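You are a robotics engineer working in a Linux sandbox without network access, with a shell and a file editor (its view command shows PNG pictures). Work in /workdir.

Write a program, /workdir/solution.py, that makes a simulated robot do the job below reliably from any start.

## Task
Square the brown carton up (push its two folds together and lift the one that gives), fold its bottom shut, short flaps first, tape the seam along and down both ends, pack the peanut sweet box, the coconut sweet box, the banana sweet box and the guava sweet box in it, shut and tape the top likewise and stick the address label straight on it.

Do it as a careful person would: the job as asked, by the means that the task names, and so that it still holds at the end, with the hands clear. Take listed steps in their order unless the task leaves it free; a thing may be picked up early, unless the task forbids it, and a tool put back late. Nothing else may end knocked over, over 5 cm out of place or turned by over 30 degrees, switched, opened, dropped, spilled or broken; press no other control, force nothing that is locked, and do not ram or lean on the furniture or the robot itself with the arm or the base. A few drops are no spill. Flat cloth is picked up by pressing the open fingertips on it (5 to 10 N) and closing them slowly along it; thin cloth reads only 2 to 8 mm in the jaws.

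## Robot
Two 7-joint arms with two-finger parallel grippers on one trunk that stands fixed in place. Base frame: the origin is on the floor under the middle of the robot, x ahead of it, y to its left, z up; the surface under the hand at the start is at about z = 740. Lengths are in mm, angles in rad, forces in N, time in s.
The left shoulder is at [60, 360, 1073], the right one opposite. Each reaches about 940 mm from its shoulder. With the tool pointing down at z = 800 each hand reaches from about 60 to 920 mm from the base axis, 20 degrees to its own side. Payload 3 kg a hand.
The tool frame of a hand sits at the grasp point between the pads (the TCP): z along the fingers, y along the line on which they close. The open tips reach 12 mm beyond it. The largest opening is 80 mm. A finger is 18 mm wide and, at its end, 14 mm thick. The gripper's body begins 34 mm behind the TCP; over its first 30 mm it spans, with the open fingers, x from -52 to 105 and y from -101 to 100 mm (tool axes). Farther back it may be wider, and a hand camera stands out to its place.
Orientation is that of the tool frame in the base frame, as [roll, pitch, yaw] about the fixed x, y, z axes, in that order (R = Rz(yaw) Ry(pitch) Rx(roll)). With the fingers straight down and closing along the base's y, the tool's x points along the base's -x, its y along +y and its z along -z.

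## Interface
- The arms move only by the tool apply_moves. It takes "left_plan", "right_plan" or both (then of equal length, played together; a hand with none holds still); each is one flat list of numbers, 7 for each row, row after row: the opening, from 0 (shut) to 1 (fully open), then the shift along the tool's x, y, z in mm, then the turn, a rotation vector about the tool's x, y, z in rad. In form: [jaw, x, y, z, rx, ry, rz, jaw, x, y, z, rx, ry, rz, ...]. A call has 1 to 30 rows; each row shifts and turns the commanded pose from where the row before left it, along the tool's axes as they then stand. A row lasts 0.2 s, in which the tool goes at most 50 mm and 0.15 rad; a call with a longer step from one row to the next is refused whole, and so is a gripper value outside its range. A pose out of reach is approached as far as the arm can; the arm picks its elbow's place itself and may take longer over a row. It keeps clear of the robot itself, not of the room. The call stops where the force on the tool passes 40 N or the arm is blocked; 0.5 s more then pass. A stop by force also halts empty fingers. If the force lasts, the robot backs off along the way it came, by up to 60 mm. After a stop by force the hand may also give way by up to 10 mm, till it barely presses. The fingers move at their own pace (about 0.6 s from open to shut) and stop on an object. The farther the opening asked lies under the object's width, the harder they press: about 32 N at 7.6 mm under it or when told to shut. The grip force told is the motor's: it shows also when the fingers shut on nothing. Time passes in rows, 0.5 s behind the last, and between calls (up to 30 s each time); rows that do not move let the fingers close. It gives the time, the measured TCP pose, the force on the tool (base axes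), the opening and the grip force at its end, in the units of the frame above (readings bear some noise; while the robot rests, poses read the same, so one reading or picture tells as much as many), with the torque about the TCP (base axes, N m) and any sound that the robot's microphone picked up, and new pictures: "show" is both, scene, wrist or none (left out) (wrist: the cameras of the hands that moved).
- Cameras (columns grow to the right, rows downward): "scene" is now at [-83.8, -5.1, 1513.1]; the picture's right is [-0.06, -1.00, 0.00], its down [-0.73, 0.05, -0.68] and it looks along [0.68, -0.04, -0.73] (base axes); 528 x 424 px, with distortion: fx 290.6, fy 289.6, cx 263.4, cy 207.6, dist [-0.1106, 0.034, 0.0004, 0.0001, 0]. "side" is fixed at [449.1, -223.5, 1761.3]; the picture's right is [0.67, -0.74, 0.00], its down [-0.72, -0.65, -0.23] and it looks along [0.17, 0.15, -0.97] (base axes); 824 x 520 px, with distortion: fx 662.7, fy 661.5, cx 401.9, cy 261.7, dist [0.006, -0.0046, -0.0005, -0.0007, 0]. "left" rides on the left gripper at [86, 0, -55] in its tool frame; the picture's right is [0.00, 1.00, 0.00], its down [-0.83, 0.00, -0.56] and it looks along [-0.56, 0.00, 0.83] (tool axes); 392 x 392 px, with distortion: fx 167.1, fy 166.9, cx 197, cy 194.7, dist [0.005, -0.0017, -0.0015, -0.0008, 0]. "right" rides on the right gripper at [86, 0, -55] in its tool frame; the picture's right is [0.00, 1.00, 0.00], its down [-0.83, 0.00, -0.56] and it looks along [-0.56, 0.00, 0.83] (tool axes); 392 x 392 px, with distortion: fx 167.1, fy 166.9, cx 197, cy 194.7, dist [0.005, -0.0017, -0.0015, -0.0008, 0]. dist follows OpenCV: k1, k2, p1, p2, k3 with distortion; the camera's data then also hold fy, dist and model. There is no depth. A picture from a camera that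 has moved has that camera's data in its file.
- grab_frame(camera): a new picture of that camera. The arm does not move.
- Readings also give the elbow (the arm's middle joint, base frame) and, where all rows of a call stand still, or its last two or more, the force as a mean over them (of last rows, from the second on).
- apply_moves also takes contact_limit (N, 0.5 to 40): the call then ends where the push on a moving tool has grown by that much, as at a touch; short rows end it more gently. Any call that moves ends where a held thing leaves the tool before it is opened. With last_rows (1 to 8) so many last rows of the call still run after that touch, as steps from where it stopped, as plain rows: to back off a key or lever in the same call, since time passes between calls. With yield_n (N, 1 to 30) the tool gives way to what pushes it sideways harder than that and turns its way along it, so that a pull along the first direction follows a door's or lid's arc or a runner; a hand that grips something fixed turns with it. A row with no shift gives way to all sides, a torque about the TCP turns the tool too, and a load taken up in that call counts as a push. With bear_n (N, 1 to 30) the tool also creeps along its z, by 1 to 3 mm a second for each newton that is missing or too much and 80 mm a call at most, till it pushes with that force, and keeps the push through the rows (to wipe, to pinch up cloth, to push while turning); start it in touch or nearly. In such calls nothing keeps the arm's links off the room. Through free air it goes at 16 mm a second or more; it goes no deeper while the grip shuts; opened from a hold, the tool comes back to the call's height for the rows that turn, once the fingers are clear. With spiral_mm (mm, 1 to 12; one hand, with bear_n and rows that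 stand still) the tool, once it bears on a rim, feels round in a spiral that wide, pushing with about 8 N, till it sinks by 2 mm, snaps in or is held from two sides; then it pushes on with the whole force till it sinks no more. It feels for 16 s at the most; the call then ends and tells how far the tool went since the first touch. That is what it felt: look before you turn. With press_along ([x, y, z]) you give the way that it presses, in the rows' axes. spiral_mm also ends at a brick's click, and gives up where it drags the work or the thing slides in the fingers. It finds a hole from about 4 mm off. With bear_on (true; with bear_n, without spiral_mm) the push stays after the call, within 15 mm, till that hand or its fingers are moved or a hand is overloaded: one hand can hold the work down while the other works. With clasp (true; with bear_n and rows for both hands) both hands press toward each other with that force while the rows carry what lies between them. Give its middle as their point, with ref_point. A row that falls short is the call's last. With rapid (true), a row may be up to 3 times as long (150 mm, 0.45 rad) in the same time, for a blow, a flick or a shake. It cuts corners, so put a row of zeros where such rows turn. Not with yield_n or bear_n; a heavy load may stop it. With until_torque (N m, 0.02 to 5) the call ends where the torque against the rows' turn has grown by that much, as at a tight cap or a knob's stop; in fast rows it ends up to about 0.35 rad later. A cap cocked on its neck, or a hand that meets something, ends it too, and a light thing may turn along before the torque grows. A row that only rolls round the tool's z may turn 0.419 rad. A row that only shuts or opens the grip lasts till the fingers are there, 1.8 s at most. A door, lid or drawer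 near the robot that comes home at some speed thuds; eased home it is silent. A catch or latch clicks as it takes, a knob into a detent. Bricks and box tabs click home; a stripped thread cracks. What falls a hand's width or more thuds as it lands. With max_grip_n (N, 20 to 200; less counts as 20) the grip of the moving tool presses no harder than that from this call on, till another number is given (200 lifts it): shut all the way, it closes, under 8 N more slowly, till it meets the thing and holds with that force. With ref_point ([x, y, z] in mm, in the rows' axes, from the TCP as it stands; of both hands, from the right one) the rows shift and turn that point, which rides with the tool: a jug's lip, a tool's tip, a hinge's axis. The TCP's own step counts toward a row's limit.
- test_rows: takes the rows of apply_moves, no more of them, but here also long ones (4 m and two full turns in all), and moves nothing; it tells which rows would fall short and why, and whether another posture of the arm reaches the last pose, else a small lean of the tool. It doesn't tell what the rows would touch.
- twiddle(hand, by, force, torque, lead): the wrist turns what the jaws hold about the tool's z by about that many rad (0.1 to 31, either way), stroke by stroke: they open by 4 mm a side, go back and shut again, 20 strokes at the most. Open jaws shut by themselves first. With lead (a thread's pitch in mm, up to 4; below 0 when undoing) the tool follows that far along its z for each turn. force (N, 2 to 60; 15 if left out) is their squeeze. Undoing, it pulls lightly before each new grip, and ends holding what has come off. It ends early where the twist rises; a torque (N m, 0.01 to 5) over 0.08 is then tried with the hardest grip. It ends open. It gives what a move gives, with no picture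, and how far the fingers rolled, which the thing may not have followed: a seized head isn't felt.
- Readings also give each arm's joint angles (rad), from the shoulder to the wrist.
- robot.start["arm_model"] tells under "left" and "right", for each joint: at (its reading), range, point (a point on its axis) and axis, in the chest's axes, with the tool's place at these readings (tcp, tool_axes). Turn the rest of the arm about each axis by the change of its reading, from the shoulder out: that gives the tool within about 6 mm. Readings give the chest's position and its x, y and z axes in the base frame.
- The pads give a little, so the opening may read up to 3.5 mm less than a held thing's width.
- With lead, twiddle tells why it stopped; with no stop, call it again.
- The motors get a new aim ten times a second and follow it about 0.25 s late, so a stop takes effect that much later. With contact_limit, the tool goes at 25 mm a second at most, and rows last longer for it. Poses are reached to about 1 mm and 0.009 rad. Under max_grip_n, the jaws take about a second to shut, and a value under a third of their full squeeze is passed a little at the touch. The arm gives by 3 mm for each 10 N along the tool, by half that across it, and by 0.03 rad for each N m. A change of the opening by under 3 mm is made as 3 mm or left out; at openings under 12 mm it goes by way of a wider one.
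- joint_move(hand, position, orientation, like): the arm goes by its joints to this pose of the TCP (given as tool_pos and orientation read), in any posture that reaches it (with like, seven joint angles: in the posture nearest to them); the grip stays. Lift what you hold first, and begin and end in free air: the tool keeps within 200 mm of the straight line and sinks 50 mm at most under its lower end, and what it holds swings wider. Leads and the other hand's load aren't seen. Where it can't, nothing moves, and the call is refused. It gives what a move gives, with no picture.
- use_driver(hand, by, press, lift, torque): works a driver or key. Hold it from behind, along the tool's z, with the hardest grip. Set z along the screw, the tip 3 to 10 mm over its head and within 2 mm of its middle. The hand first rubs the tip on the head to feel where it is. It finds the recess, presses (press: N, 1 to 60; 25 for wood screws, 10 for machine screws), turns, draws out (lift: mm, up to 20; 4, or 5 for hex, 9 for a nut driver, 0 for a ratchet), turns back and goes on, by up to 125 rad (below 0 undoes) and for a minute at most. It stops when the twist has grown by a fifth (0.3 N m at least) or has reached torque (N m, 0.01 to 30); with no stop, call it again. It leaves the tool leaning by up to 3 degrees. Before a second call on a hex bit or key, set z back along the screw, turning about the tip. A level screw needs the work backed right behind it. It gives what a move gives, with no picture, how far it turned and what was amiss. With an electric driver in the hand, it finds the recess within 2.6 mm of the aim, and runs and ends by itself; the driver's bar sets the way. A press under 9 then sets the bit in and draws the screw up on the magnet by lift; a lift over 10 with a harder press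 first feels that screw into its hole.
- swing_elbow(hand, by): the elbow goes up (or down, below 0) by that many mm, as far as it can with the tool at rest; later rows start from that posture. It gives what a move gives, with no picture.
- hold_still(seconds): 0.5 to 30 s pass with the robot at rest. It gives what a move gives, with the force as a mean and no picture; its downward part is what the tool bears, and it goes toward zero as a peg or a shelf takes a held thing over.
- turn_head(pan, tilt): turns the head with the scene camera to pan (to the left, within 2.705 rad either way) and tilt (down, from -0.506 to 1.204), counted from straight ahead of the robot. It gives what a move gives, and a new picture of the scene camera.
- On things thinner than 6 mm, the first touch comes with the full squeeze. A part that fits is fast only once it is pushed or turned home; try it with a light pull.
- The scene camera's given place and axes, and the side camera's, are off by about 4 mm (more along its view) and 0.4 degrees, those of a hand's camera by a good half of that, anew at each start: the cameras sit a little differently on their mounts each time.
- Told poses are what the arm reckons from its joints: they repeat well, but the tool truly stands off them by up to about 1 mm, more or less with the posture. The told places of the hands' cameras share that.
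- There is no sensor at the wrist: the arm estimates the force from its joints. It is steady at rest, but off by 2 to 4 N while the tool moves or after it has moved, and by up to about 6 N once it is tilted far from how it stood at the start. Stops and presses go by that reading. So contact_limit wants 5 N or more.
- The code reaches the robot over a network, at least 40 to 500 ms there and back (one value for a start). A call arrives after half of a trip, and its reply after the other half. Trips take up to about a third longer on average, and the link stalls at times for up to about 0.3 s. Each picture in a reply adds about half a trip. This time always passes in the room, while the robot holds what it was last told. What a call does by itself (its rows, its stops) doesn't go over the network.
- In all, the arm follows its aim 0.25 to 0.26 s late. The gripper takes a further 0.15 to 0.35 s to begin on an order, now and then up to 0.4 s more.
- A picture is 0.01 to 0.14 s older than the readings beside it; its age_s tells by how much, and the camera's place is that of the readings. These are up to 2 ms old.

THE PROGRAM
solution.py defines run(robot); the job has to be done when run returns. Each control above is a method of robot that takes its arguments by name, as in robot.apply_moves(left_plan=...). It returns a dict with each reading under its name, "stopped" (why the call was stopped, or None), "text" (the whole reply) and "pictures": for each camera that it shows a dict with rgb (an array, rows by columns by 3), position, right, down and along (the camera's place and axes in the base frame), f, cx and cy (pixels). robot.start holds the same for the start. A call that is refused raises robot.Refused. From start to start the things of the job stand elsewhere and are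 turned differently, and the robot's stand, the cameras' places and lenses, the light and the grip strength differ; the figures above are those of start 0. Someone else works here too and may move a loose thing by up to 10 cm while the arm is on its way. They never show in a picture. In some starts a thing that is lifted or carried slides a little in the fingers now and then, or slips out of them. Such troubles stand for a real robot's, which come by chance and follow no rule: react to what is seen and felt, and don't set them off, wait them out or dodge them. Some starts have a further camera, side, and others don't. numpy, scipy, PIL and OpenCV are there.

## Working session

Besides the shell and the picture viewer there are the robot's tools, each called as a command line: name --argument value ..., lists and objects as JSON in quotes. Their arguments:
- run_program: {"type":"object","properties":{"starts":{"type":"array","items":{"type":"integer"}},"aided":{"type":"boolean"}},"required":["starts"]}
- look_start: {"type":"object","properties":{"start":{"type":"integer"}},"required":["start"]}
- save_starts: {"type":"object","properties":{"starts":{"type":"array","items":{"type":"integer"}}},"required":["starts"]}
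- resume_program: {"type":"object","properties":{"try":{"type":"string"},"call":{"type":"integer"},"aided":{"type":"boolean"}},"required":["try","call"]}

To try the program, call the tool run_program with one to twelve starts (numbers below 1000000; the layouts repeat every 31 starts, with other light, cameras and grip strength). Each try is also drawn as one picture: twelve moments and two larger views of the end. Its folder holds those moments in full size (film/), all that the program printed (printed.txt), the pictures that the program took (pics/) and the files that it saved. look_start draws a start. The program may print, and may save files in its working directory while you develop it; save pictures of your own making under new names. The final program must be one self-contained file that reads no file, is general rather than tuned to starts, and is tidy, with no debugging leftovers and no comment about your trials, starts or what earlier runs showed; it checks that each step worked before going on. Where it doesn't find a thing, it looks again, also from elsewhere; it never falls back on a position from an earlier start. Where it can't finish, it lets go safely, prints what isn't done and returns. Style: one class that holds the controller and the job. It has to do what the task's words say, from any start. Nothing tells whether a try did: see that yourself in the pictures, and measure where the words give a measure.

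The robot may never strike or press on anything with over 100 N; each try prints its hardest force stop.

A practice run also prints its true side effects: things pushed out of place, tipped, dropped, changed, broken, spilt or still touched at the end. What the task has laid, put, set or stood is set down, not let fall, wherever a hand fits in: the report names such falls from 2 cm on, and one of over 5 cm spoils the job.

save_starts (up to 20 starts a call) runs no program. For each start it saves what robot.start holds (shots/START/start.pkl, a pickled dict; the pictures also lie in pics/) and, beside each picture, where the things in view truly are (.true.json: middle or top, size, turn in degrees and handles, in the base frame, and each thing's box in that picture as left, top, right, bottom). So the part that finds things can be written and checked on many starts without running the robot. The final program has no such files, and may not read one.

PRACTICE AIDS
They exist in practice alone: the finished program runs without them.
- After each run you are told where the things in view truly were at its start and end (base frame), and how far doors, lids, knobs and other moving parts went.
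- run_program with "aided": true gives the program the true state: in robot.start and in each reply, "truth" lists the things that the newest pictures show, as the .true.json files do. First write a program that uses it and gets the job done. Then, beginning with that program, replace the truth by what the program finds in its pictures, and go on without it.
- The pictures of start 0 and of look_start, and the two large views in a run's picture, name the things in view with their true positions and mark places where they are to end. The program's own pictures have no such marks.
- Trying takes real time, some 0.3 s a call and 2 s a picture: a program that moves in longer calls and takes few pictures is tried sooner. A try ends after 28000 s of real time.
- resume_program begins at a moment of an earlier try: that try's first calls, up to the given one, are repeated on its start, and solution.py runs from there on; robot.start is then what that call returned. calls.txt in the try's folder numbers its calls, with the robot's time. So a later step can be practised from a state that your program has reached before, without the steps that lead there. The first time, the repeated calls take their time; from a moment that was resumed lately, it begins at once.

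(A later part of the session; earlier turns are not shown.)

```bash
cd /workdir; cat src/d_square.py src/f_late.py
```

```text
    # ---------------------------------------------------------------- squaring the carton up

    def room(self, points, spare=(*SWEETS, 'flat')):
        """How far the points stay from the things on the table, but for those named in spare."""
        return min(box_distance(points, *box) for name, box in self.things.items() if name not in spare)

    def room_for(self, name, frame):
        """How far a thing at this place stays from the others and from the table's edges."""
        return min(frame[0, 3] - self.edge - 10, self.left_edge - frame[1, 3] - 15, self.room(place(frame, outline_of(name)), names_of(name)))

    def in_the_way(self, points):
        return [name for name in self.loose if box_distance(points, self.places[name], SWEETS[name]) < 8]

    def choose_spots(self):
        """Settles where the carton stands and where it is squared up: in reach, and with few boxes in the way."""
        def merit(points, spare_reach, cleared=()):
            return min(self.room(points), spare_reach, 20) - 4 * len(set(self.in_the_way(points)) - set(cleared))

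        def low(frame):
            points = place(frame, self.hand_points)
            return points[points[:, 2] < TABLE + FEEDER[2] + 20]

        def standing(x, y):
            palms = [low(self.palm(hand, level(x, y, 0), quarter, angle, away, 8 * (angle > 0))) for hand in HANDS
                     for quarter in (0, 1) for angle in (0, 30, 60, 90) for away in (-5, 14)]
            points = np.vstack([footprint(level(x, y, 0), 240, 190), footprint(level(x, y, 0), 190, 250), *palms])
            left_reach, gun_tail = 815 - np.hypot(x - 5, y - 360), np.hypot(x - 429, y + 337) - SHOULDER
            return merit(points, min(left_reach, gun_tail)) - abs(x - np.clip(self.edge + 110, 560, 620)) / 20, (x, y), points

        def lying(x, y):
            flat = level(x, y, -90)
            _, left, right, opened = self.squaring_poses(flat)
            pairs = [(left(-118, 1), right(270, 4)), *map(opened, (35, 42, 50, 58, 65, 95))]
            poses = [entry for pair in pairs for entry in zip(HANDS, pair)] + [('left', shift(pairs[-1][0], 25 * Y))]
            tube = vec(x, y + HALF_WIDTH - CARRY)
            stops = [tube, np.maximum(tube, (575, -260)), self.spot]
            points = np.vstack([footprint(shift(flat, -10 * Y), 440, 260), *[low(frame) for _, frame in poses],
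                                *[footprint(level(*at, 0), 260, 240) for a, b in zip(stops, stops[1:]) for at in np.linspace(a, b, 3)]])
            effort = np.linalg.norm(flat[:2, 3] - self.places['flat'][:2, 3]) / 50 + 6 * (x < 560)
            return merit(points, min(slack(*entry) for entry in poses), self.in_the_way(standing_points)) - effort, flat, stops[1], points

        least = max(505, self.edge + 85)
        _, self.spot, standing_points = max((standing(x, y) for x in least + np.arange(0, 61, 15) for y in range(-270, -59, 15)), key=first)
        xs = np.arange(max(440, self.edge + 85), max(600, self.edge + 161), 25)
        _, self.flat_spot, self.tube_spot, points = max((lying(x, y) for x in xs for y in range(-380, -119, 20)), key=first)
        self.reserved = np.vstack([points, standing_points])

    def sliding_way(self, start, goal, room):
        """A short way of frames along which a thing slides from start to goal; room tells how freely it passes a way."""
        yaw, turn = heading(start[:3, 0]), wrap(heading(goal[:3, 0]) - heading(start[:3, 0]))
        ends = vec((*start[:2, 3], yaw), (*goal[:2, 3], yaw + turn))

        def frames(stops):
            return [level(*numbers, start[2, 3]) for a, b in zip(stops, stops[1:])
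                    for numbers in np.linspace(a, b, int(np.abs((b - a) / (20, 20, 6)).max()) + 2)[1:]]

        middle = ends.mean(0)
        vias = [(x, y) for x in middle[0] + np.arange(-120, 121, 40) for y in middle[1] + np.arange(-120, 121, 40) if x > self.edge + 50]
        stops = [[ends[0], vec(*via, yaw + a * turn), vec(*via, yaw + b * turn), ends[1]]
                 for via in vias for a, b in ((0, 1), (0, 0), (1, 1), (0.5, 0.5))]
        return [start, *max(map(frames, [ends, *stops]), key=lambda way: min(room(way), 15) - len(way) / 5)]

    def drag(self, hand, name, way, touch, jaw, force):
        """Presses the fingertips on a thing, in the pose touch, and slides it along the table by the frames of way."""
        self.move(**{hand: self.way_to(hand, shift(touch, 60 * UP), jaw)})
        self.move(**{hand: shift(touch, 7 * UP)}, step=8, spare=names_of(name), contact_limit=TOUCH)
        if name in self.things:
            self.confirm(name, hand, play=10 if name in SWEETS else 30)
        self.press(hand, force, 18, names_of(name))
        touch = np.linalg.inv(way[0]) @ self.target[hand]
        self.bear(**{hand: [frame @ touch for frame in way[1:]]}, step=8, turn=4, spare=names_of(name))
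        self.nudge(hand, 80 * UP, spare=names_of(name))
        if name in self.things:
            self.note_place(name, way[-1])

    def drag_carton(self, name, way, height):
        """Drags the flat carton or the lying tube. It lags behind the fingers, so they turn a little farther."""
        turn = wrap(heading(way[-1][:3, 0]) - heading(way[0][:3, 0]))
        touch = pose(way[0][:3, 3] + (height + 12) * UP, tool(-turn / 2 - abs(turn) / 4))
        self.drag('right', name, [*way, way[-1] @ pose((0, 0, 0), spin(UP, 0.08 * turn + np.clip(0.6 * turn, -4, 4)))], touch, 1.0, 12)

    def pull_clear(self, hand, name, top, grasp_room):
        """Presses on the point top of a thing that is hemmed in or far off and slides it to where grasp_room is enough."""
        def ease(frame, rises=(0, 60, 120)):
            return min(*[self.clearance(shift(frame, rise * UP), 0.2, names_of(name))[0] - 4 for rise in rises], slack(hand, frame))

        thing, outward = self.places[name], heading(top - shoulder(hand))
        touch = max((touching(tool(outward + turn, pitch), top + thing[:3, :3] @ (x, y, 0), UP, 16)
                     for pitch in (0, 10, 20) for x, y in ((0, 0), (0, 12), (0, -12), (22, 0), (-22, 0))
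                     for turn in sorted(range(-90, 91, 15), key=abs)),
                    key=lambda frame: min(ease(frame), 10))
        room, free = self.room_for(name, thing) - 1, ease(touch) - 1
        for margin, distance, direction in product((10, 6), range(20, 260, 15), range(0, 360, 12)):
            stages = np.linspace(0, distance * spin(UP, direction) @ X, distance // 12 + 1)
            if (all(self.room_for(name, shift(thing, by)) > min(room, margin - 4) and ease(shift(touch, by), [0]) > min(free, margin - 6)
                    for by in stages[::-1]) and grasp_room(shift(thing, stages[-1])) > margin):
                return self.drag(hand, name, [shift(thing, by) for by in stages], touch, 0.2, 7 if name in SWEETS else 12)
        raise Trouble(f'there is no room to take the {name}')

    def lay_flat(self):
        """Slides the flat carton to where it is squared, with its bottom flaps toward the robot."""
        outline = lattice(vec(-184, -127, 5), vec(184, 127, 5.1), 30)
        outline = outline[(np.abs(outline[:, :2]) == (184, 127)).any(1) & (outline[:, 2] == 5)]
        for _ in range(8):
            flat = self.find('flat')
            way = self.sliding_way(flat, self.flat_spot, lambda frames: self.room(sweep(frames, outline)))
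            swept = np.vstack([self.reserved, *[footprint(frame, 370, 260) for frame in way[2::2]]])
            self.needed = np.vstack([swept, footprint(flat, 370, 260)])
            awkward = [name for name in SWEETS if name in self.in_the_way(swept) or self.later_room(name, self.places[name]) < 5]
            if awkward:
                self.clear_boxes(awkward)
            elif np.less(offset(flat, self.flat_spot), (12, 4)).all():
                self.forget('flat')
                return flat
            else:
                self.drag_carton('flat', way, 10)
        raise Trouble('the flat carton does not slide')

    def squaring_poses(self, flat, sag=0.0):
        """Functions that give the hands' poses for squaring up the flat carton, in the frame of its lower long wall.

        The left fingertips, which hang lower than aimed by sag, skim the table.
        """
        frame, yaw, wall = shift(flat, -HALF_WIDTH * flat[:3, 0]), heading(flat[:3, 0]), 2 * HALF_WIDTH

        def left(x, z, pitch=0.0):
            orientation = tool(yaw, pitch)
            return pose(place(frame, (x, 0, z + sag + 18 * sin(pitch))) - orientation @ (-9, 0, 12), orientation)

        def right(x, z, tilt=15, finger=HOOK):
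            orientation = spin(frame[:3, 0], -tilt) @ tool(yaw + 135)
            return pose(place(frame, (x, 20 if finger is HOOK else -36, z)) - orientation @ finger, orientation)

        def opened(angle):
            """Both hands with the short walls at angle; the left one keeps its body off the rising wall."""
            squeeze, carry = np.interp(angle, [10, 25, 40], [14, 1, 0]), np.interp(angle, [25, 65], [0, CARRY])
            pitch = np.interp(angle, [35, 65], [0, 22])
            body = place(np.linalg.inv(frame) @ left(-HALF_LENGTH, 1, pitch), self.hand_points)
            body = body[body[:, 2] < wall]
            depth = ((body[:, 0] + HALF_LENGTH) * sin(angle) - (body[:, 2] - BOARD) * cos(angle) + BOARD).max() / sin(angle)
            return (left(-HALF_LENGTH - max(0, depth) * (angle > 45) + squeeze + carry, np.interp(angle, [15, 25, 45], [2, 4, 6]), pitch),
                    right(HALF_LENGTH + wall * cos(angle) + BOARD * sin(angle) - squeeze + carry, max(4, wall * sin(angle) - 5)))

        return frame, left, right, opened

    def square_up(self):
        """Pushes the folds together, lifts the right one, and bends the open tube past square so that it stays."""
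        flat = self.lay_flat()
        frame, left, right, _ = self.squaring_poses(flat)
        self.move(left=self.way_to('left', left(-115, 30), 0.75), right=self.way_to('right', right(267, 30), 1.0))
        self.move(left=left(-115, 6), right=right(267, 6), step=5, contact_limit=TOUCH)
        self.confirm('flat', *HANDS)
        _, left, right, opened = self.squaring_poses(flat, self.press('left', 8, 12) - left(-115, 0)[2, 3])

        def both(angles, step):
            lefts, rights = zip(*map(opened, angles))
            self.bear(left=list(lefts), right=list(rights), step=step)

        def squeeze():
            return (self.force('right') - self.force('left')) @ frame[:3, 0] / 2

        self.move(left=[left(-115, 2), left(-91, 2)], right=[right(267, 4), right(241, 4)], step=3)
        if squeeze() < 16:
            raise Trouble('the folds are not between the fingers')
        self.move(right=[opened(5)[1], opened(10)[1]], step=2)
        both((15, 20, 25), 4)
        both((30, 35, 40), 8)
        if squeeze() > 14:
            raise Trouble('the carton does not open')
        both(range(45, 96, 5), 8)
        self.bend_tube(frame, right)

    def bend_tube(self, frame, right):
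        """Takes the open tube over with one fingertip on its top, leans it far past square and lets it come back."""
        x, wall = place(np.linalg.inv(frame) @ self.target['right'], THUMB)[0], 2 * HALF_WIDTH

        def top(angle, lead, depth):
            return right(x + wall * (cos(angle) - cos(92)) - lead, 2 * BOARD + wall * sin(angle) - depth, -4, THUMB)

        self.move(right=right(x, 151.5, 8, THUMB), step=3, turn=3)
        self.move(left=[shift(self.target['left'], -out * frame[:3, 0] + up * UP) for out, up in ((15, 0), (60, 60), (160, 200))])
        self.move(right=right(x, 152, -4, THUMB), turn=4)
        self.bear(right=[top(a, np.interp(a, [90, 105], [0, 4]), np.interp(a, [100, 134], [5, 1])) for a in np.linspace(92, 134, 8)], step=16)
        self.wait(20)
        self.bear(right=[top(angle, 0, 0) for angle in np.linspace(134, 88, 8)] + [top(88, 0, -40)], step=16)
        self.centre, self.along = place(frame, (CARRY, 0, HALF_WIDTH + BOARD)), frame[:3, 0]
        _, yaw, (angle,) = self.fit_carton(HANDS, (tube_shape, heading(self.along), [85]))
        self.along = spin(UP, yaw) @ X
        if abs(angle - 90) > 20:
            raise Trouble('the carton does not stay square')

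    @staticmethod
    def pinch(frame, hinge, inward):
        """The pose in which the right hand pinches a long flap; hinge and the way toward it are given in frame."""
        return frame @ pose(hinge - 66 * inward, aim(cos(25) * inward + sin(25) * X, cos(25) * X - sin(25) * inward))

    def upright_pinch(self, x, y, yaw, rise=0):
        """The pose in which the right hand holds the standing tube, whose heading is counted from 180."""
        return self.pinch(level(x, y, 180 + yaw, TABLE + LONG_HINGE + FLAP + rise), vec(10, HALF_WIDTH + BOARD / 2, LONG_HINGE), -UP)

    def take_flap(self, way):
        self.move(right=way[:-2])
        self.move(right=way[-2:], step=20)
        if not 2.5 < self.grip('right', 0, max_grip_n=200) < 6:
            raise Trouble('the flap is not between the fingers')

    def carry_tube(self, yaw):
        """Turns the hanging tube from this heading and stands it on its spot."""
        start, goal = vec(*self.centre[:2], yaw), vec(*self.spot, 0)
        self.move(right=[self.upright_pinch(*numbers, 20) for numbers in np.linspace(start, goal, 4)[1:]], step=20, turn=5)
        self.centre[:2], self.along = self.spot, X
        self.move(right=self.upright_pinch(*goal, 5), step=4)
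        self.grip('right', 0.5)
        self.move(right=self.target['right'] @ pose((0, 0, -70)))

    def tip_up(self, yaw, angle):
        """Takes the lying tube by its upper bottom flap and stands it up, or slides it to where the hand can do so."""
        tube = level(*self.centre[:2], yaw, TABLE + HALF_WIDTH + BOARD)
        grasp = self.pinch(tube, vec(HALF_WIDTH * cos(angle), -LONG_HINGE, HALF_WIDTH * sin(angle) + 1.5), cos(22) * Y - sin(22) * UP)
        ready = shift(grasp, -28 * tube[:3, 1])
        approach = [*self.way_to('right', shift(ready, 45 * UP), 1.0), ready, grasp]
        tipping = [shift(turn_about(grasp, tube[:3, 3], -tube[:3, 0], turn), np.interp(turn, [0, 15, 45], [0, 45, 75]) * UP)
                   for turn in (5, 10, 15, 30, 45, 60, 70)]
        if self.reachable(right=approach + tipping):
            self.take_flap(approach)
            self.move(right=tipping, step=15, turn=4)
            self.carry_tube(yaw + 180)
        else:
            way = self.sliding_way(tube, level(*self.tube_spot, -90, tube[2, 3]), lambda frames: 15)
            self.drag_carton('tube', way, BOARD - HALF_WIDTH + 2 * HALF_WIDTH * sin(angle))
            self.centre[:2], self.along, self.tube_spot = self.tube_spot, -Y, self.tube_spot + 15

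    def stand_up(self):
        """Stands the tube on its top flaps at its spot, its length pointing ahead."""
        height = TABLE + LONG_HINGE + FLAP
        for _ in range(6):
            yaw = heading(self.along)
            standing, yaw, angles = self.fit_carton(HANDS, (tube_shape, wrap(yaw + 90, 180) - 90, [85]), (carton_shape(height), yaw, []))
            self.along = spin(UP, yaw) @ X
            if standing and np.linalg.norm(self.centre[:2] - self.spot) < 18 and abs(wrap(yaw, 180)) < 4:
                self.centre[2], self.along, self.flaps = height, spin(UP, wrap(yaw, 180)) @ X, [0] * 4
                return
            self.park(*HANDS)
            if standing:
                yaw = wrap(yaw - 45, 180) + 45
                grasp = self.upright_pinch(*self.centre[:2], yaw)
                self.take_flap([*self.way_to('right', grasp @ pose((0, 0, -70)), 0.7, 1080), grasp @ pose((0, 0, -40)), grasp])
                self.nudge('right', 20 * UP, step=5)
                self.carry_tube(yaw)
            else:
                self.tip_up(yaw, angles[0])
        raise Trouble('the carton does not stand on its spot')

    # ---------------------------------------------------------------- turning over

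    @staticmethod
    def palm(hand, base, quarter, angle, away, clear):
        """The pose in which a hand clasps the carton over base by its long wall, at angle into its first or second quarter turn.

        The fingertips only hold on card while they are nearly square to it.
        """
        start, lean, along, up = ((180, -10, -77, 40), (270, 15, -67, 56))[quarter]
        inward = -SIDE[hand] * Y
        outline = vec(*[(x, 0, z) for x in (-HALF_LENGTH - BOARD, HALF_LENGTH + BOARD) for z in (-LID, LONG_HINGE + FLAP)])
        orientation = spin(Y, start + angle) @ aim(cos(lean) * inward - sin(lean) * UP, UP)
        middle = (clear - (outline @ spin(Y, start + angle).T)[:, 2].min()) * UP
        point = middle + spin(Y, angle) @ (along, 0, up) - inward * (HALF_WIDTH + BOARD + away)
        return base @ pose(point - orientation @ vec(9 * np.sign(lean), 0, 12), orientation)

    def tip_over(self, quarter):
        """Clasps the carton, tips it away from the robot by a quarter turn and sets it straight on its spot."""
        start, goal, press = vec(*self.centre[:2], heading(self.along)), vec(*self.spot, 0), (-5, -8)[quarter]

        def at(hand, angle, away, clear):
            return self.palm(hand, level(*start + (goal - start) * angle / 90), quarter, angle, away, clear)

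        def both(*stages, **options):
            self.move(**{hand: [at(hand, *stage) for stage in stages] for hand in HANDS}, **options)

        self.move(**{hand: (at(hand, 0, 30, 70), 0.44) for hand in HANDS})
        both((0, 14, 20), (0, 10, 0))
        both((0, press, 0), step=3)
        if (self.force('left') - self.force('right'))[1] / 2 < 6:
            raise Trouble('the carton is not between the hands')
        both(*[(angle, press, 10) for angle in range(0, 91, 10)], step=15, turn=5)
        self.centre[:2], self.along, self.flaps = self.spot, X, None
        self.quarters.remove(quarter)
        room = min(self.clearance(at(hand, 90, away, 0), 0.44)[0] for hand in HANDS for away in (press, 12))
        rest = np.clip(8 - room, 0, 10)
        both((90, press, rest), (90, 4, rest), step=3)
        both((90, 12, rest), (90, 14, 25), (90, 30, 70))

    def turn_over(self):
        while self.quarters:
            self.tip_over(self.quarters[0])
        self.park(*HANDS)
        self.centre[2] = TABLE + LID
        self.check_carton([0] * 4)
```

```bash
cd /workdir; cat src/e_flaps.py
```

```text
    # ---------------------------------------------------------------- the flaps

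    def spread_flaps(self):
        """Bends both long flaps outward so that the hands can dip between them."""
        across = np.cross(UP, self.along)

        def push(hand, angle):
            outward = SIDE[hand] * across
            point, _ = on_flap(self.centre + HALF_WIDTH * outward + LONG_HINGE * UP, outward, angle, 56)
            orientation = aim(-cos(25) * UP - sin(25) * outward, outward)
            return pose(point - orientation @ vec(9, 0, 12), orientation)

        self.move(**{h: [(shift(push(h, -20), 70 * UP), 0.6), push(h, -20)] for h in HANDS})
        self.move(**{h: [push(h, angle) for angle in range(-10, 81, 10)] for h in HANDS}, step=6)
        self.wait(3)
        self.move(**{h: [push(h, 60), push(h, 40), shift(push(h, 30), 120 * UP)] for h in HANDS}, step=20)
        self.check_carton([-42, -42, 0, 0])

    def fold_short_flaps(self):
        """Bends both short flaps in, past level. The hands pass beside each other if the arms would meet."""
        outward, across = {'left': -self.along, 'right': self.along}, np.cross(UP, self.along)

        def push(hand, angle, back=0, apart=0):
            hinge = self.centre + (HALF_LENGTH + BOARD / 2) * outward[hand] + SHORT_HINGE * UP
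            point, normal = on_flap(hinge, -outward[hand], angle, np.interp(angle, [0, 55, 85], [62, 55, 42]))
            point += np.interp(angle, [30, 75], [0, apart]) * SIDE[hand] * across
            lean = 30 if hand == 'left' else np.interp(angle, [0, 20, 80], [2, 8, 15])
            return touching(tool(heading(-outward[hand]), lean), point + back * normal, normal)

        def folding(apart):
            return {h: [push(h, angle, 0, apart) for angle in range(0, 106, 15)] for h in HANDS}

        aside = -130 * across + 50 * UP
        self.move(right=pose(self.centre + (60, -200, 250), tool(90)))
        self.move(**{h: [(shift(push(h, 0, 20), 90 * UP if h == 'left' else aside), 0.0), push(h, 0, 20)] for h in HANDS})
        self.move(**{h: push(h, 0, 6) for h in HANDS}, step=15)
        apart = next((apart for apart in (0, 8, 16) if self.reachable(**folding(apart))), 24)
        self.move(**folding(apart), step=6)
        self.wait(12)
        self.move(**{h: [push(h, 80, 0, apart), push(h, 60, 0, apart), push(h, 45, 10, apart), shift(push(h, 45, 10, apart), 70 * UP)]
                     for h in HANDS}, step=20)
        self.move(left=shift(self.target['left'], 200 * Y), right=pose(self.centre + (30, -200, 250), tool(90)))
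        self.check_carton([*self.flaps[:2], 63, 63])

    def fold_long_flaps(self):
        """The right hand keeps the short flaps down until the left long flap lies over them."""
        across = np.cross(UP, self.along)

        def push(hand, angle, back=0):
            outward = SIDE[hand] * across
            hinge = self.centre + (HALF_WIDTH + BOARD / 2) * outward + LONG_HINGE * UP
            point, normal = on_flap(hinge, -outward, angle, np.interp(angle, [0, 25, 50, 80], [66, 64, 58, 50]))
            return touching(tool(heading(-outward), 35), point + back * normal, normal, 48)

        def fold(hand, back):
            ready = shift(push(hand, -60), back * SIDE[hand] * across)
            self.move(**{hand: [(shift(ready, 90 * UP), 0.6), ready]})
            self.move(**{hand: [push(hand, angle) for angle in range(-60, 51, 10)]}, step=6)

        holder = pose(self.centre - 44 * across + (SHORT_HINGE - 2) * UP, tool(heading(across)))
        self.move(right=[(shift(holder, 150 * UP), 1.0), shift(holder, 70 * UP)])
        self.move(right=holder, step=8)
        fold('left', 22)
        self.move(right=shift(holder, 140 * UP))
        fold('right', 42)
        self.move(**{h: [push(h, angle) for angle in (60, 70, 80, 92)] for h in HANDS}, step=5)
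        self.wait(8)
        self.move(**{h: [push(h, 70), push(h, 50), push(h, 35), shift(push(h, 35), 80 * UP)] for h in HANDS}, step=15)
        self.check_carton([53, 53, 90, 90])

    def hold_seam(self):
        """The left hand presses both long flaps shut near the robot's end of the seam."""
        hold = touching(tool(heading(self.along), 10), self.centre - 65 * self.along + LID * UP, UP, 80)
        self.move(left=[(shift(hold, 130 * UP), 1.0), shift(hold, 70 * UP)])
        rest = self.force('left')[2]
        self.move(left=shift(hold, 8 * UP), step=8)
        self.grip('left', 0.3)
        self.move(left=shift(hold, -7 * UP), step=3)
        if self.force('left')[2] - rest < 4:
            raise Trouble('the flaps are not under the fingers')

    # ---------------------------------------------------------------- the tape gun

    def grip_gun(self, in_gun):
        grasp = self.places['gun'] @ in_gun
        self.move(right=self.way_to('right', shift(grasp, 45 * UP), 0.6))
        self.confirm('gun', 'right')
        self.move(right=grasp, step=10, spare=PARTS['gun'], contact_limit=TOUCH)
        self.confirm('gun', 'right', play=15)
        self.forget('gun')
        if not 19 < self.grip('right', 0, max_grip_n=200) < 26:
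            raise Trouble('the handle of the tape gun is not between the fingers')

    def release_gun(self, gun):
        self.grip('right', 0.6)
        self.nudge('right', 60 * UP)
        self.note_place('gun', gun)

    def gun_room(self, frames, ends):
        """How far the gun stays from the other things on its way; it may come as near to each as it lies in the frames ends."""
        passing, resting = (sweep(some, outline_of('gun', 40)) for some in (frames, ends))
        return min(box_distance(passing, *box) + max(0, 6 - box_distance(resting, *box))
                   for name, box in self.things.items() if name not in PARTS['gun'])

    def slide_gun(self, goal):
        """Slides the lying gun toward goal by its handle; where no hand fits there, first pulls it clear by its roll."""
        gun = self.places['gun']
        grips = [pose((x, *GUN_GRIP[1:]), tool(yaw, pitch)) for x in (GUN_GRIP[0], -110) for yaw, pitch in ((0, 0), (0, 15), (180, 0))]

        def hand_room(frames, grip):
            return self.room(sweep(frames, place(grip, self.hand_points[::4])), PARTS['gun'])

        def room(frames, grip):
            return min(hand_room(frames, grip), self.gun_room(frames, [gun, goal]))

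        def grasp_room(frame, grip):
            return min(hand_room([frame, shift(frame, 80 * UP), shift(frame, 160 * UP)], grip), slack('right', frame @ grip) + 30)

        usable = [grip for grip in grips if grasp_room(gun, grip) > 5]
        for grip in usable:
            way = self.sliding_way(gun, goal, partial(room, grip=grip))
            if room(way, grip) > 3 and self.reachable(right=self.way_to('right', gun @ grip) + [frame @ grip for frame in way[1:]]):
                self.grip_gun(grip)
                self.move(right=[frame @ grip for frame in way[1:]], step=10, turn=4)
                return self.release_gun(goal)

        def better(frame):
            nearer = offset(gun, goal)[0] - offset(frame, goal)[0] - 15 if usable else np.inf
            return min(nearer, max(grasp_room(frame, grip) for grip in grips) - 20)

        self.pull_clear('right', 'gun', place(gun, HUB), better)

    @staticmethod
    def edge_grasps(gun):
        """The poses in which a hand can pinch the gun that rests on an edge: by its roll, or by its roller if that is uppermost."""
        roll, yaw = place(gun, (*HUB[:2], 0)), heading(gun[:3, 0])
        over_roll = [pose((*roll[:2], TABLE + 98), tool(yaw + turn)) for turn in (0, 180)]
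        if gun[2, 1] > 0:
            return [turn_about(frame, roll, gun[:3, 2], pitch) for pitch in (0, 20, -20, 40, -40) for frame in over_roll]
        return over_roll[:1] + [pose(place(gun, ROLLER), tool(yaw + turn, pitch)) for pitch in (0, 20) for turn in (0, 180)]

    def topple_gun(self):
        """Pinches the gun that rests on an edge, slides it to where there is room and tips it onto its plate."""
        views = [self.look_at('right', place(self.places['gun'], (0, 0, aside))) for aside in (-120, 120)]
        self.blank(views, {'carton', *SWEETS})
        _, gun = max((self.fit_on_edge(views, rest, [numbers_of(self.places['gun'])]) for rest in GUN_ON_EDGE), key=first)
        self.note_place('gun', gun)
        pivot = vec(*place(gun, (*HUB[:2], -29))[:2], TABLE)

        def tipped(frame, angle, by):
            return shift(turn_about(frame, pivot, np.cross(gun[:3, 2], UP), angle), by)

        def free(*frames):
            return all(min(self.clearance(frame, 1, PARTS['gun'])[0], slack('right', frame)) > 8 for frame in frames)

        grasps = [grasp for grasp in self.edge_grasps(gun) if free(grasp, grasp @ pose((0, 0, -70)))]
        for distance, direction, grasp in product(range(0, 400, 20), range(0, 360, 20), grasps):
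            by = distance * spin(UP, direction) @ X
            way = [tipped(grasp, angle, by) for angle in (0, 15, 30, 45)]
            away, lying = way[-1] @ pose((0, 0, -80)), tipped(gun, 90, by)
            approach = [*self.way_to('right', grasp @ pose((0, 0, -70)), 1.0), grasp]
            if (self.room_for('gun', lying) > 30 and self.gun_room([shift(gun, stage) for stage in np.linspace(0, by, 12)], [gun]) > 3
                    and free(shift(grasp, by / 2), *way, away) and self.reachable(right=[*approach, *way, away])):
                break
        else:
            raise Trouble('there is no room to lay the tape gun down')
        self.move(right=approach[:-1])
        self.move(right=grasp, step=8, spare=PARTS['gun'], contact_limit=TOUCH)
        self.forget('gun')
        if not 44 < self.grip('right', 0, max_grip_n=30) < 66:
            raise Trouble('the tape gun is not between the fingers')
        self.move(right=way, step=10, turn=3)
        self.grip('right', 1)
        self.move(right=away, step=6)
        self.note_place('gun', lying)

    def bring_gun(self, goal, play):
        """Sees to it that the gun lies at goal, within this distance and angle, wherever it has come to rest."""
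        self.things['carton'] = (level(*self.centre[:2], heading(self.along)), (225, 165, 2 * (self.centre[2] + LID + 60 - TABLE)))
        try:
            for attempt in range(7):
                gun = self.find('gun')
                if np.less(offset(gun, goal), play).all():
                    return self.find_carton() if attempt else None
                if gun[2, 2] < 0.5:
                    self.topple_gun()
                else:
                    self.slide_gun(goal)
            raise Trouble('the tape gun does not slide')
        finally:
            self.forget('carton')

    def fetch_gun(self):
        """Makes sure that the gun lies about at its place, and near enough to be taken."""
        self.in_gun = pose(GUN_GRIP, tool(0, np.interp(self.centre[0], [535, 565], [-20, -10])))
        self.bring_gun(self.gun_home, (120, 40))
        gun = self.places['gun']
        missing = 25 - slack('right', gun @ self.in_gun)
        if missing > 0:
            self.bring_gun(shift(gun, (1.2 * missing + 12) * unit((shoulder('right') - gun[:3, 3]) * (1, 1, 0))), (8, 10))
        self.park('right')

    def return_gun(self, play):
        self.bring_gun(self.gun_home, play)
        self.park('right')

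    def gun_way(self):
        """Stands the gun up beside the carton. Its nose stays on the table, or it would droop in the fingers."""
        upright = gun_frame(vec(max(600, self.edge + 50), min(self.centre[1] - 230, -470), 0), -UP, -X)
        rim = ROLLER + vec(*[(ROLLER_RADIUS * cos(a), ROLLER_RADIUS * sin(a), z) for a in range(0, 360, 15) for z in (-29, 27)])
        gun, way = self.places['gun'], []
        for part in np.linspace(0, 1, 10):
            orientation = gun[:3, :3] @ cv2.Rodrigues(part * turn_between(gun, upright))[0]
            roller = (1 - part) * place(gun, ROLLER) + part * place(upright, ROLLER)
            frame = pose(roller - orientation @ ROLLER, orientation)
            rise = TABLE + np.interp(part, [0, 0.1, 0.7, 1], [0, 0.5, 1.5, 8]) - place(frame, rim)[:, 2].min()
            way.append(shift(frame, rise * UP) @ self.in_gun)
        return way

    def take_gun(self):
        """Stands the gun up, sets its roller on the table to learn how far it stands out of the fingers, and lifts it."""
        self.grip_gun(self.in_gun)
        way = self.gun_way()
        self.put_down['right'] = self.put_gun_down
        self.move(right=way[1:], step=20, turn=4)
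        self.in_gun = shift(self.in_gun, (way[-1][2, 3] - 8 - self.press('right', 7, 24)) * X)
        self.nudge('right', 48 * UP)
        if self.gun_has_slid():
            raise Trouble('the tape gun has slid in the fingers')

    def gun_has_slid(self):
        """Looks at the handle between the fingers; if it has slid or turned there, notes how it is held now."""
        view, hand, handle = self.view('right'), self.measured('right'), lattice(*corners(*HANDLE)[[0, -1]], 6)

        def held(out, droop, twist):
            return pose(self.in_gun[:3, 3] + out * UP, spin(Y, droop) @ spin(UP, twist) @ self.in_gun[:3, :3])

        def shape(*change):
            points = place(hand @ np.linalg.inv(held(*change)), handle)
            depths = project(view, points)[1]
            return [points[depths > min(16, np.median(depths))]]

        change, match = fit([view], ['handle'], shape, [(0, 0, 0), (12, 8, 0)], (3, 3, 3))
        slid = match > 0.5 and 6 < np.abs(change).max() < 40
        if slid:
            self.in_gun = held(*change)
        return slid

    def put_gun_down(self):
        """Lifts the gun over the carton if need be, brings it down beside it and lays it back."""
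        self.gun_has_slid()
        way = self.gun_way()[::-1]
        now, stand = (place(frame @ np.linalg.inv(self.in_gun), ROLLER) for frame in (self.target['right'], way[0]))
        beside = vec(stand[0], self.centre[1] - 145, self.centre[2] + LID + 30)
        if now[1] > beside[1]:
            self.nudge('right', max(0, beside[2] - now[2]) * UP, step=20)
            self.move(right=shift(way[0], beside - stand))
        self.move(right=shift(way[0], 25 * UP))
        self.move(right=way, step=20, turn=4)
        self.put_down.pop('right', None)
        self.release_gun(self.places['gun'])
        self.park('right')

    def run_tape(self):
        """Rolls the tape up the far end, along the seam toward the robot and down the near end; tells whether it was heard to run on all three.

        The roller is aimed a few mm inside the card, and less so at the two edges, where it would jam. At the near end
        the gun is tilted as far as the arm allows, so that the push does not twist it in the fingers.
        """
        across, end, wall = np.cross(UP, self.along), HALF_LENGTH + BOARD, HALF_LENGTH + BOARD + 3 - self.bite

        def at(along, up, tilt):
            roller = self.centre + along * self.along + (LID + up) * UP
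            return gun_frame(roller, -sin(tilt) * self.along - cos(tilt) * UP, sin(tilt) * UP - cos(tilt) * self.along) @ self.in_gun

        def roll(*stages, step=5):
            before = self.heard.count('rip')
            self.move(right=[at(*stage) for stage in stages], step=step)
            return self.heard.count('rip') - before

        self.move(right=[shift(at(end + 35, -47, -8), -140 * across), at(end + 35, -47, -8), at(end + 25, -47, -8)], step=25)
        self.heard.clear()
        far = roll((end + 14, -47, -8), (wall, -44, -8), step=3) + roll((wall, 3, -8))
        roll((end + 2, 10, -8), (end - 2, 12, -8), step=3)
        top = roll((end - 12, 9.5, -8), (end - 22, 7.5, -8), (45, 7.5 - self.bite / 2, -8))
        side = touching(tool(heading(-across), 30), self.centre + 58 * across + LID * UP, UP, 80)
        lifted = shift(self.target['left'], 40 * UP)
        self.move(left=[lifted, shift(lifted, 120 * across), (shift(side, 40 * across + 40 * UP), 1.0), shift(side, 8 * UP)])
        self.move(left=shift(side, -9 * UP), step=3)
        top += roll((-30, 7 - self.bite / 2, -18), (-end, 6, -45))
        away = [at(-end - 24, 10, -42), at(-end + 15, 70, -25)]

        def possible(tilt):
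            tail = place(at(-end - 24, -40, tilt) @ np.linalg.inv(self.in_gun), corners(*HANDLE)[:4])
            return (np.linalg.norm((tail - shoulder('right'))[:, :2], axis=1).min() > SHOULDER
                    and self.reachable(right=[at(-end - 16, 0, tilt), at(-end - 24, -40, tilt), *away]))

        tilt = next(filter(possible, (-66, -62, -58, -54)), -50)
        roll((-end - 12, 6, -50), (-end - 16, -1, tilt), step=3)
        for inside in (-2, 0.5, 3):
            roll((-end - 14, -9, tilt), step=3)
            whole = 'snap' not in self.heard
            near = roll((inside - wall, -16, tilt), step=3) + roll((inside - wall, -40, tilt))
            if near or 'snap' in self.heard:
                break
        roll((-end - 22, -40, tilt))
        self.move(right=away, left=[shift(side, 40 * UP), shift(side, 150 * across + 100 * UP)], step=25)
        return whole and far > 0 and top > 6 and near > 0

    def tape(self):
        """Tapes the seam. Once the strip lies, a mishap with the gun is left to the next step."""
        self.fetch_gun()
        self.hold_seam()
        self.take_gun()
        laid, slid = self.run_tape(), self.gun_has_slid()
        self.flaps = [90] * 4
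        try:
            self.park('left')
            self.put_gun_down()
        except Trouble:
            self.retreat()
        if slid:
            raise Trouble('the tape gun has slid in the fingers')
        if not laid:
            self.bite = min(self.bite + 2, 3)
            raise Trouble('the tape does not come off the gun')
        self.check_carton([90] * 4)
```

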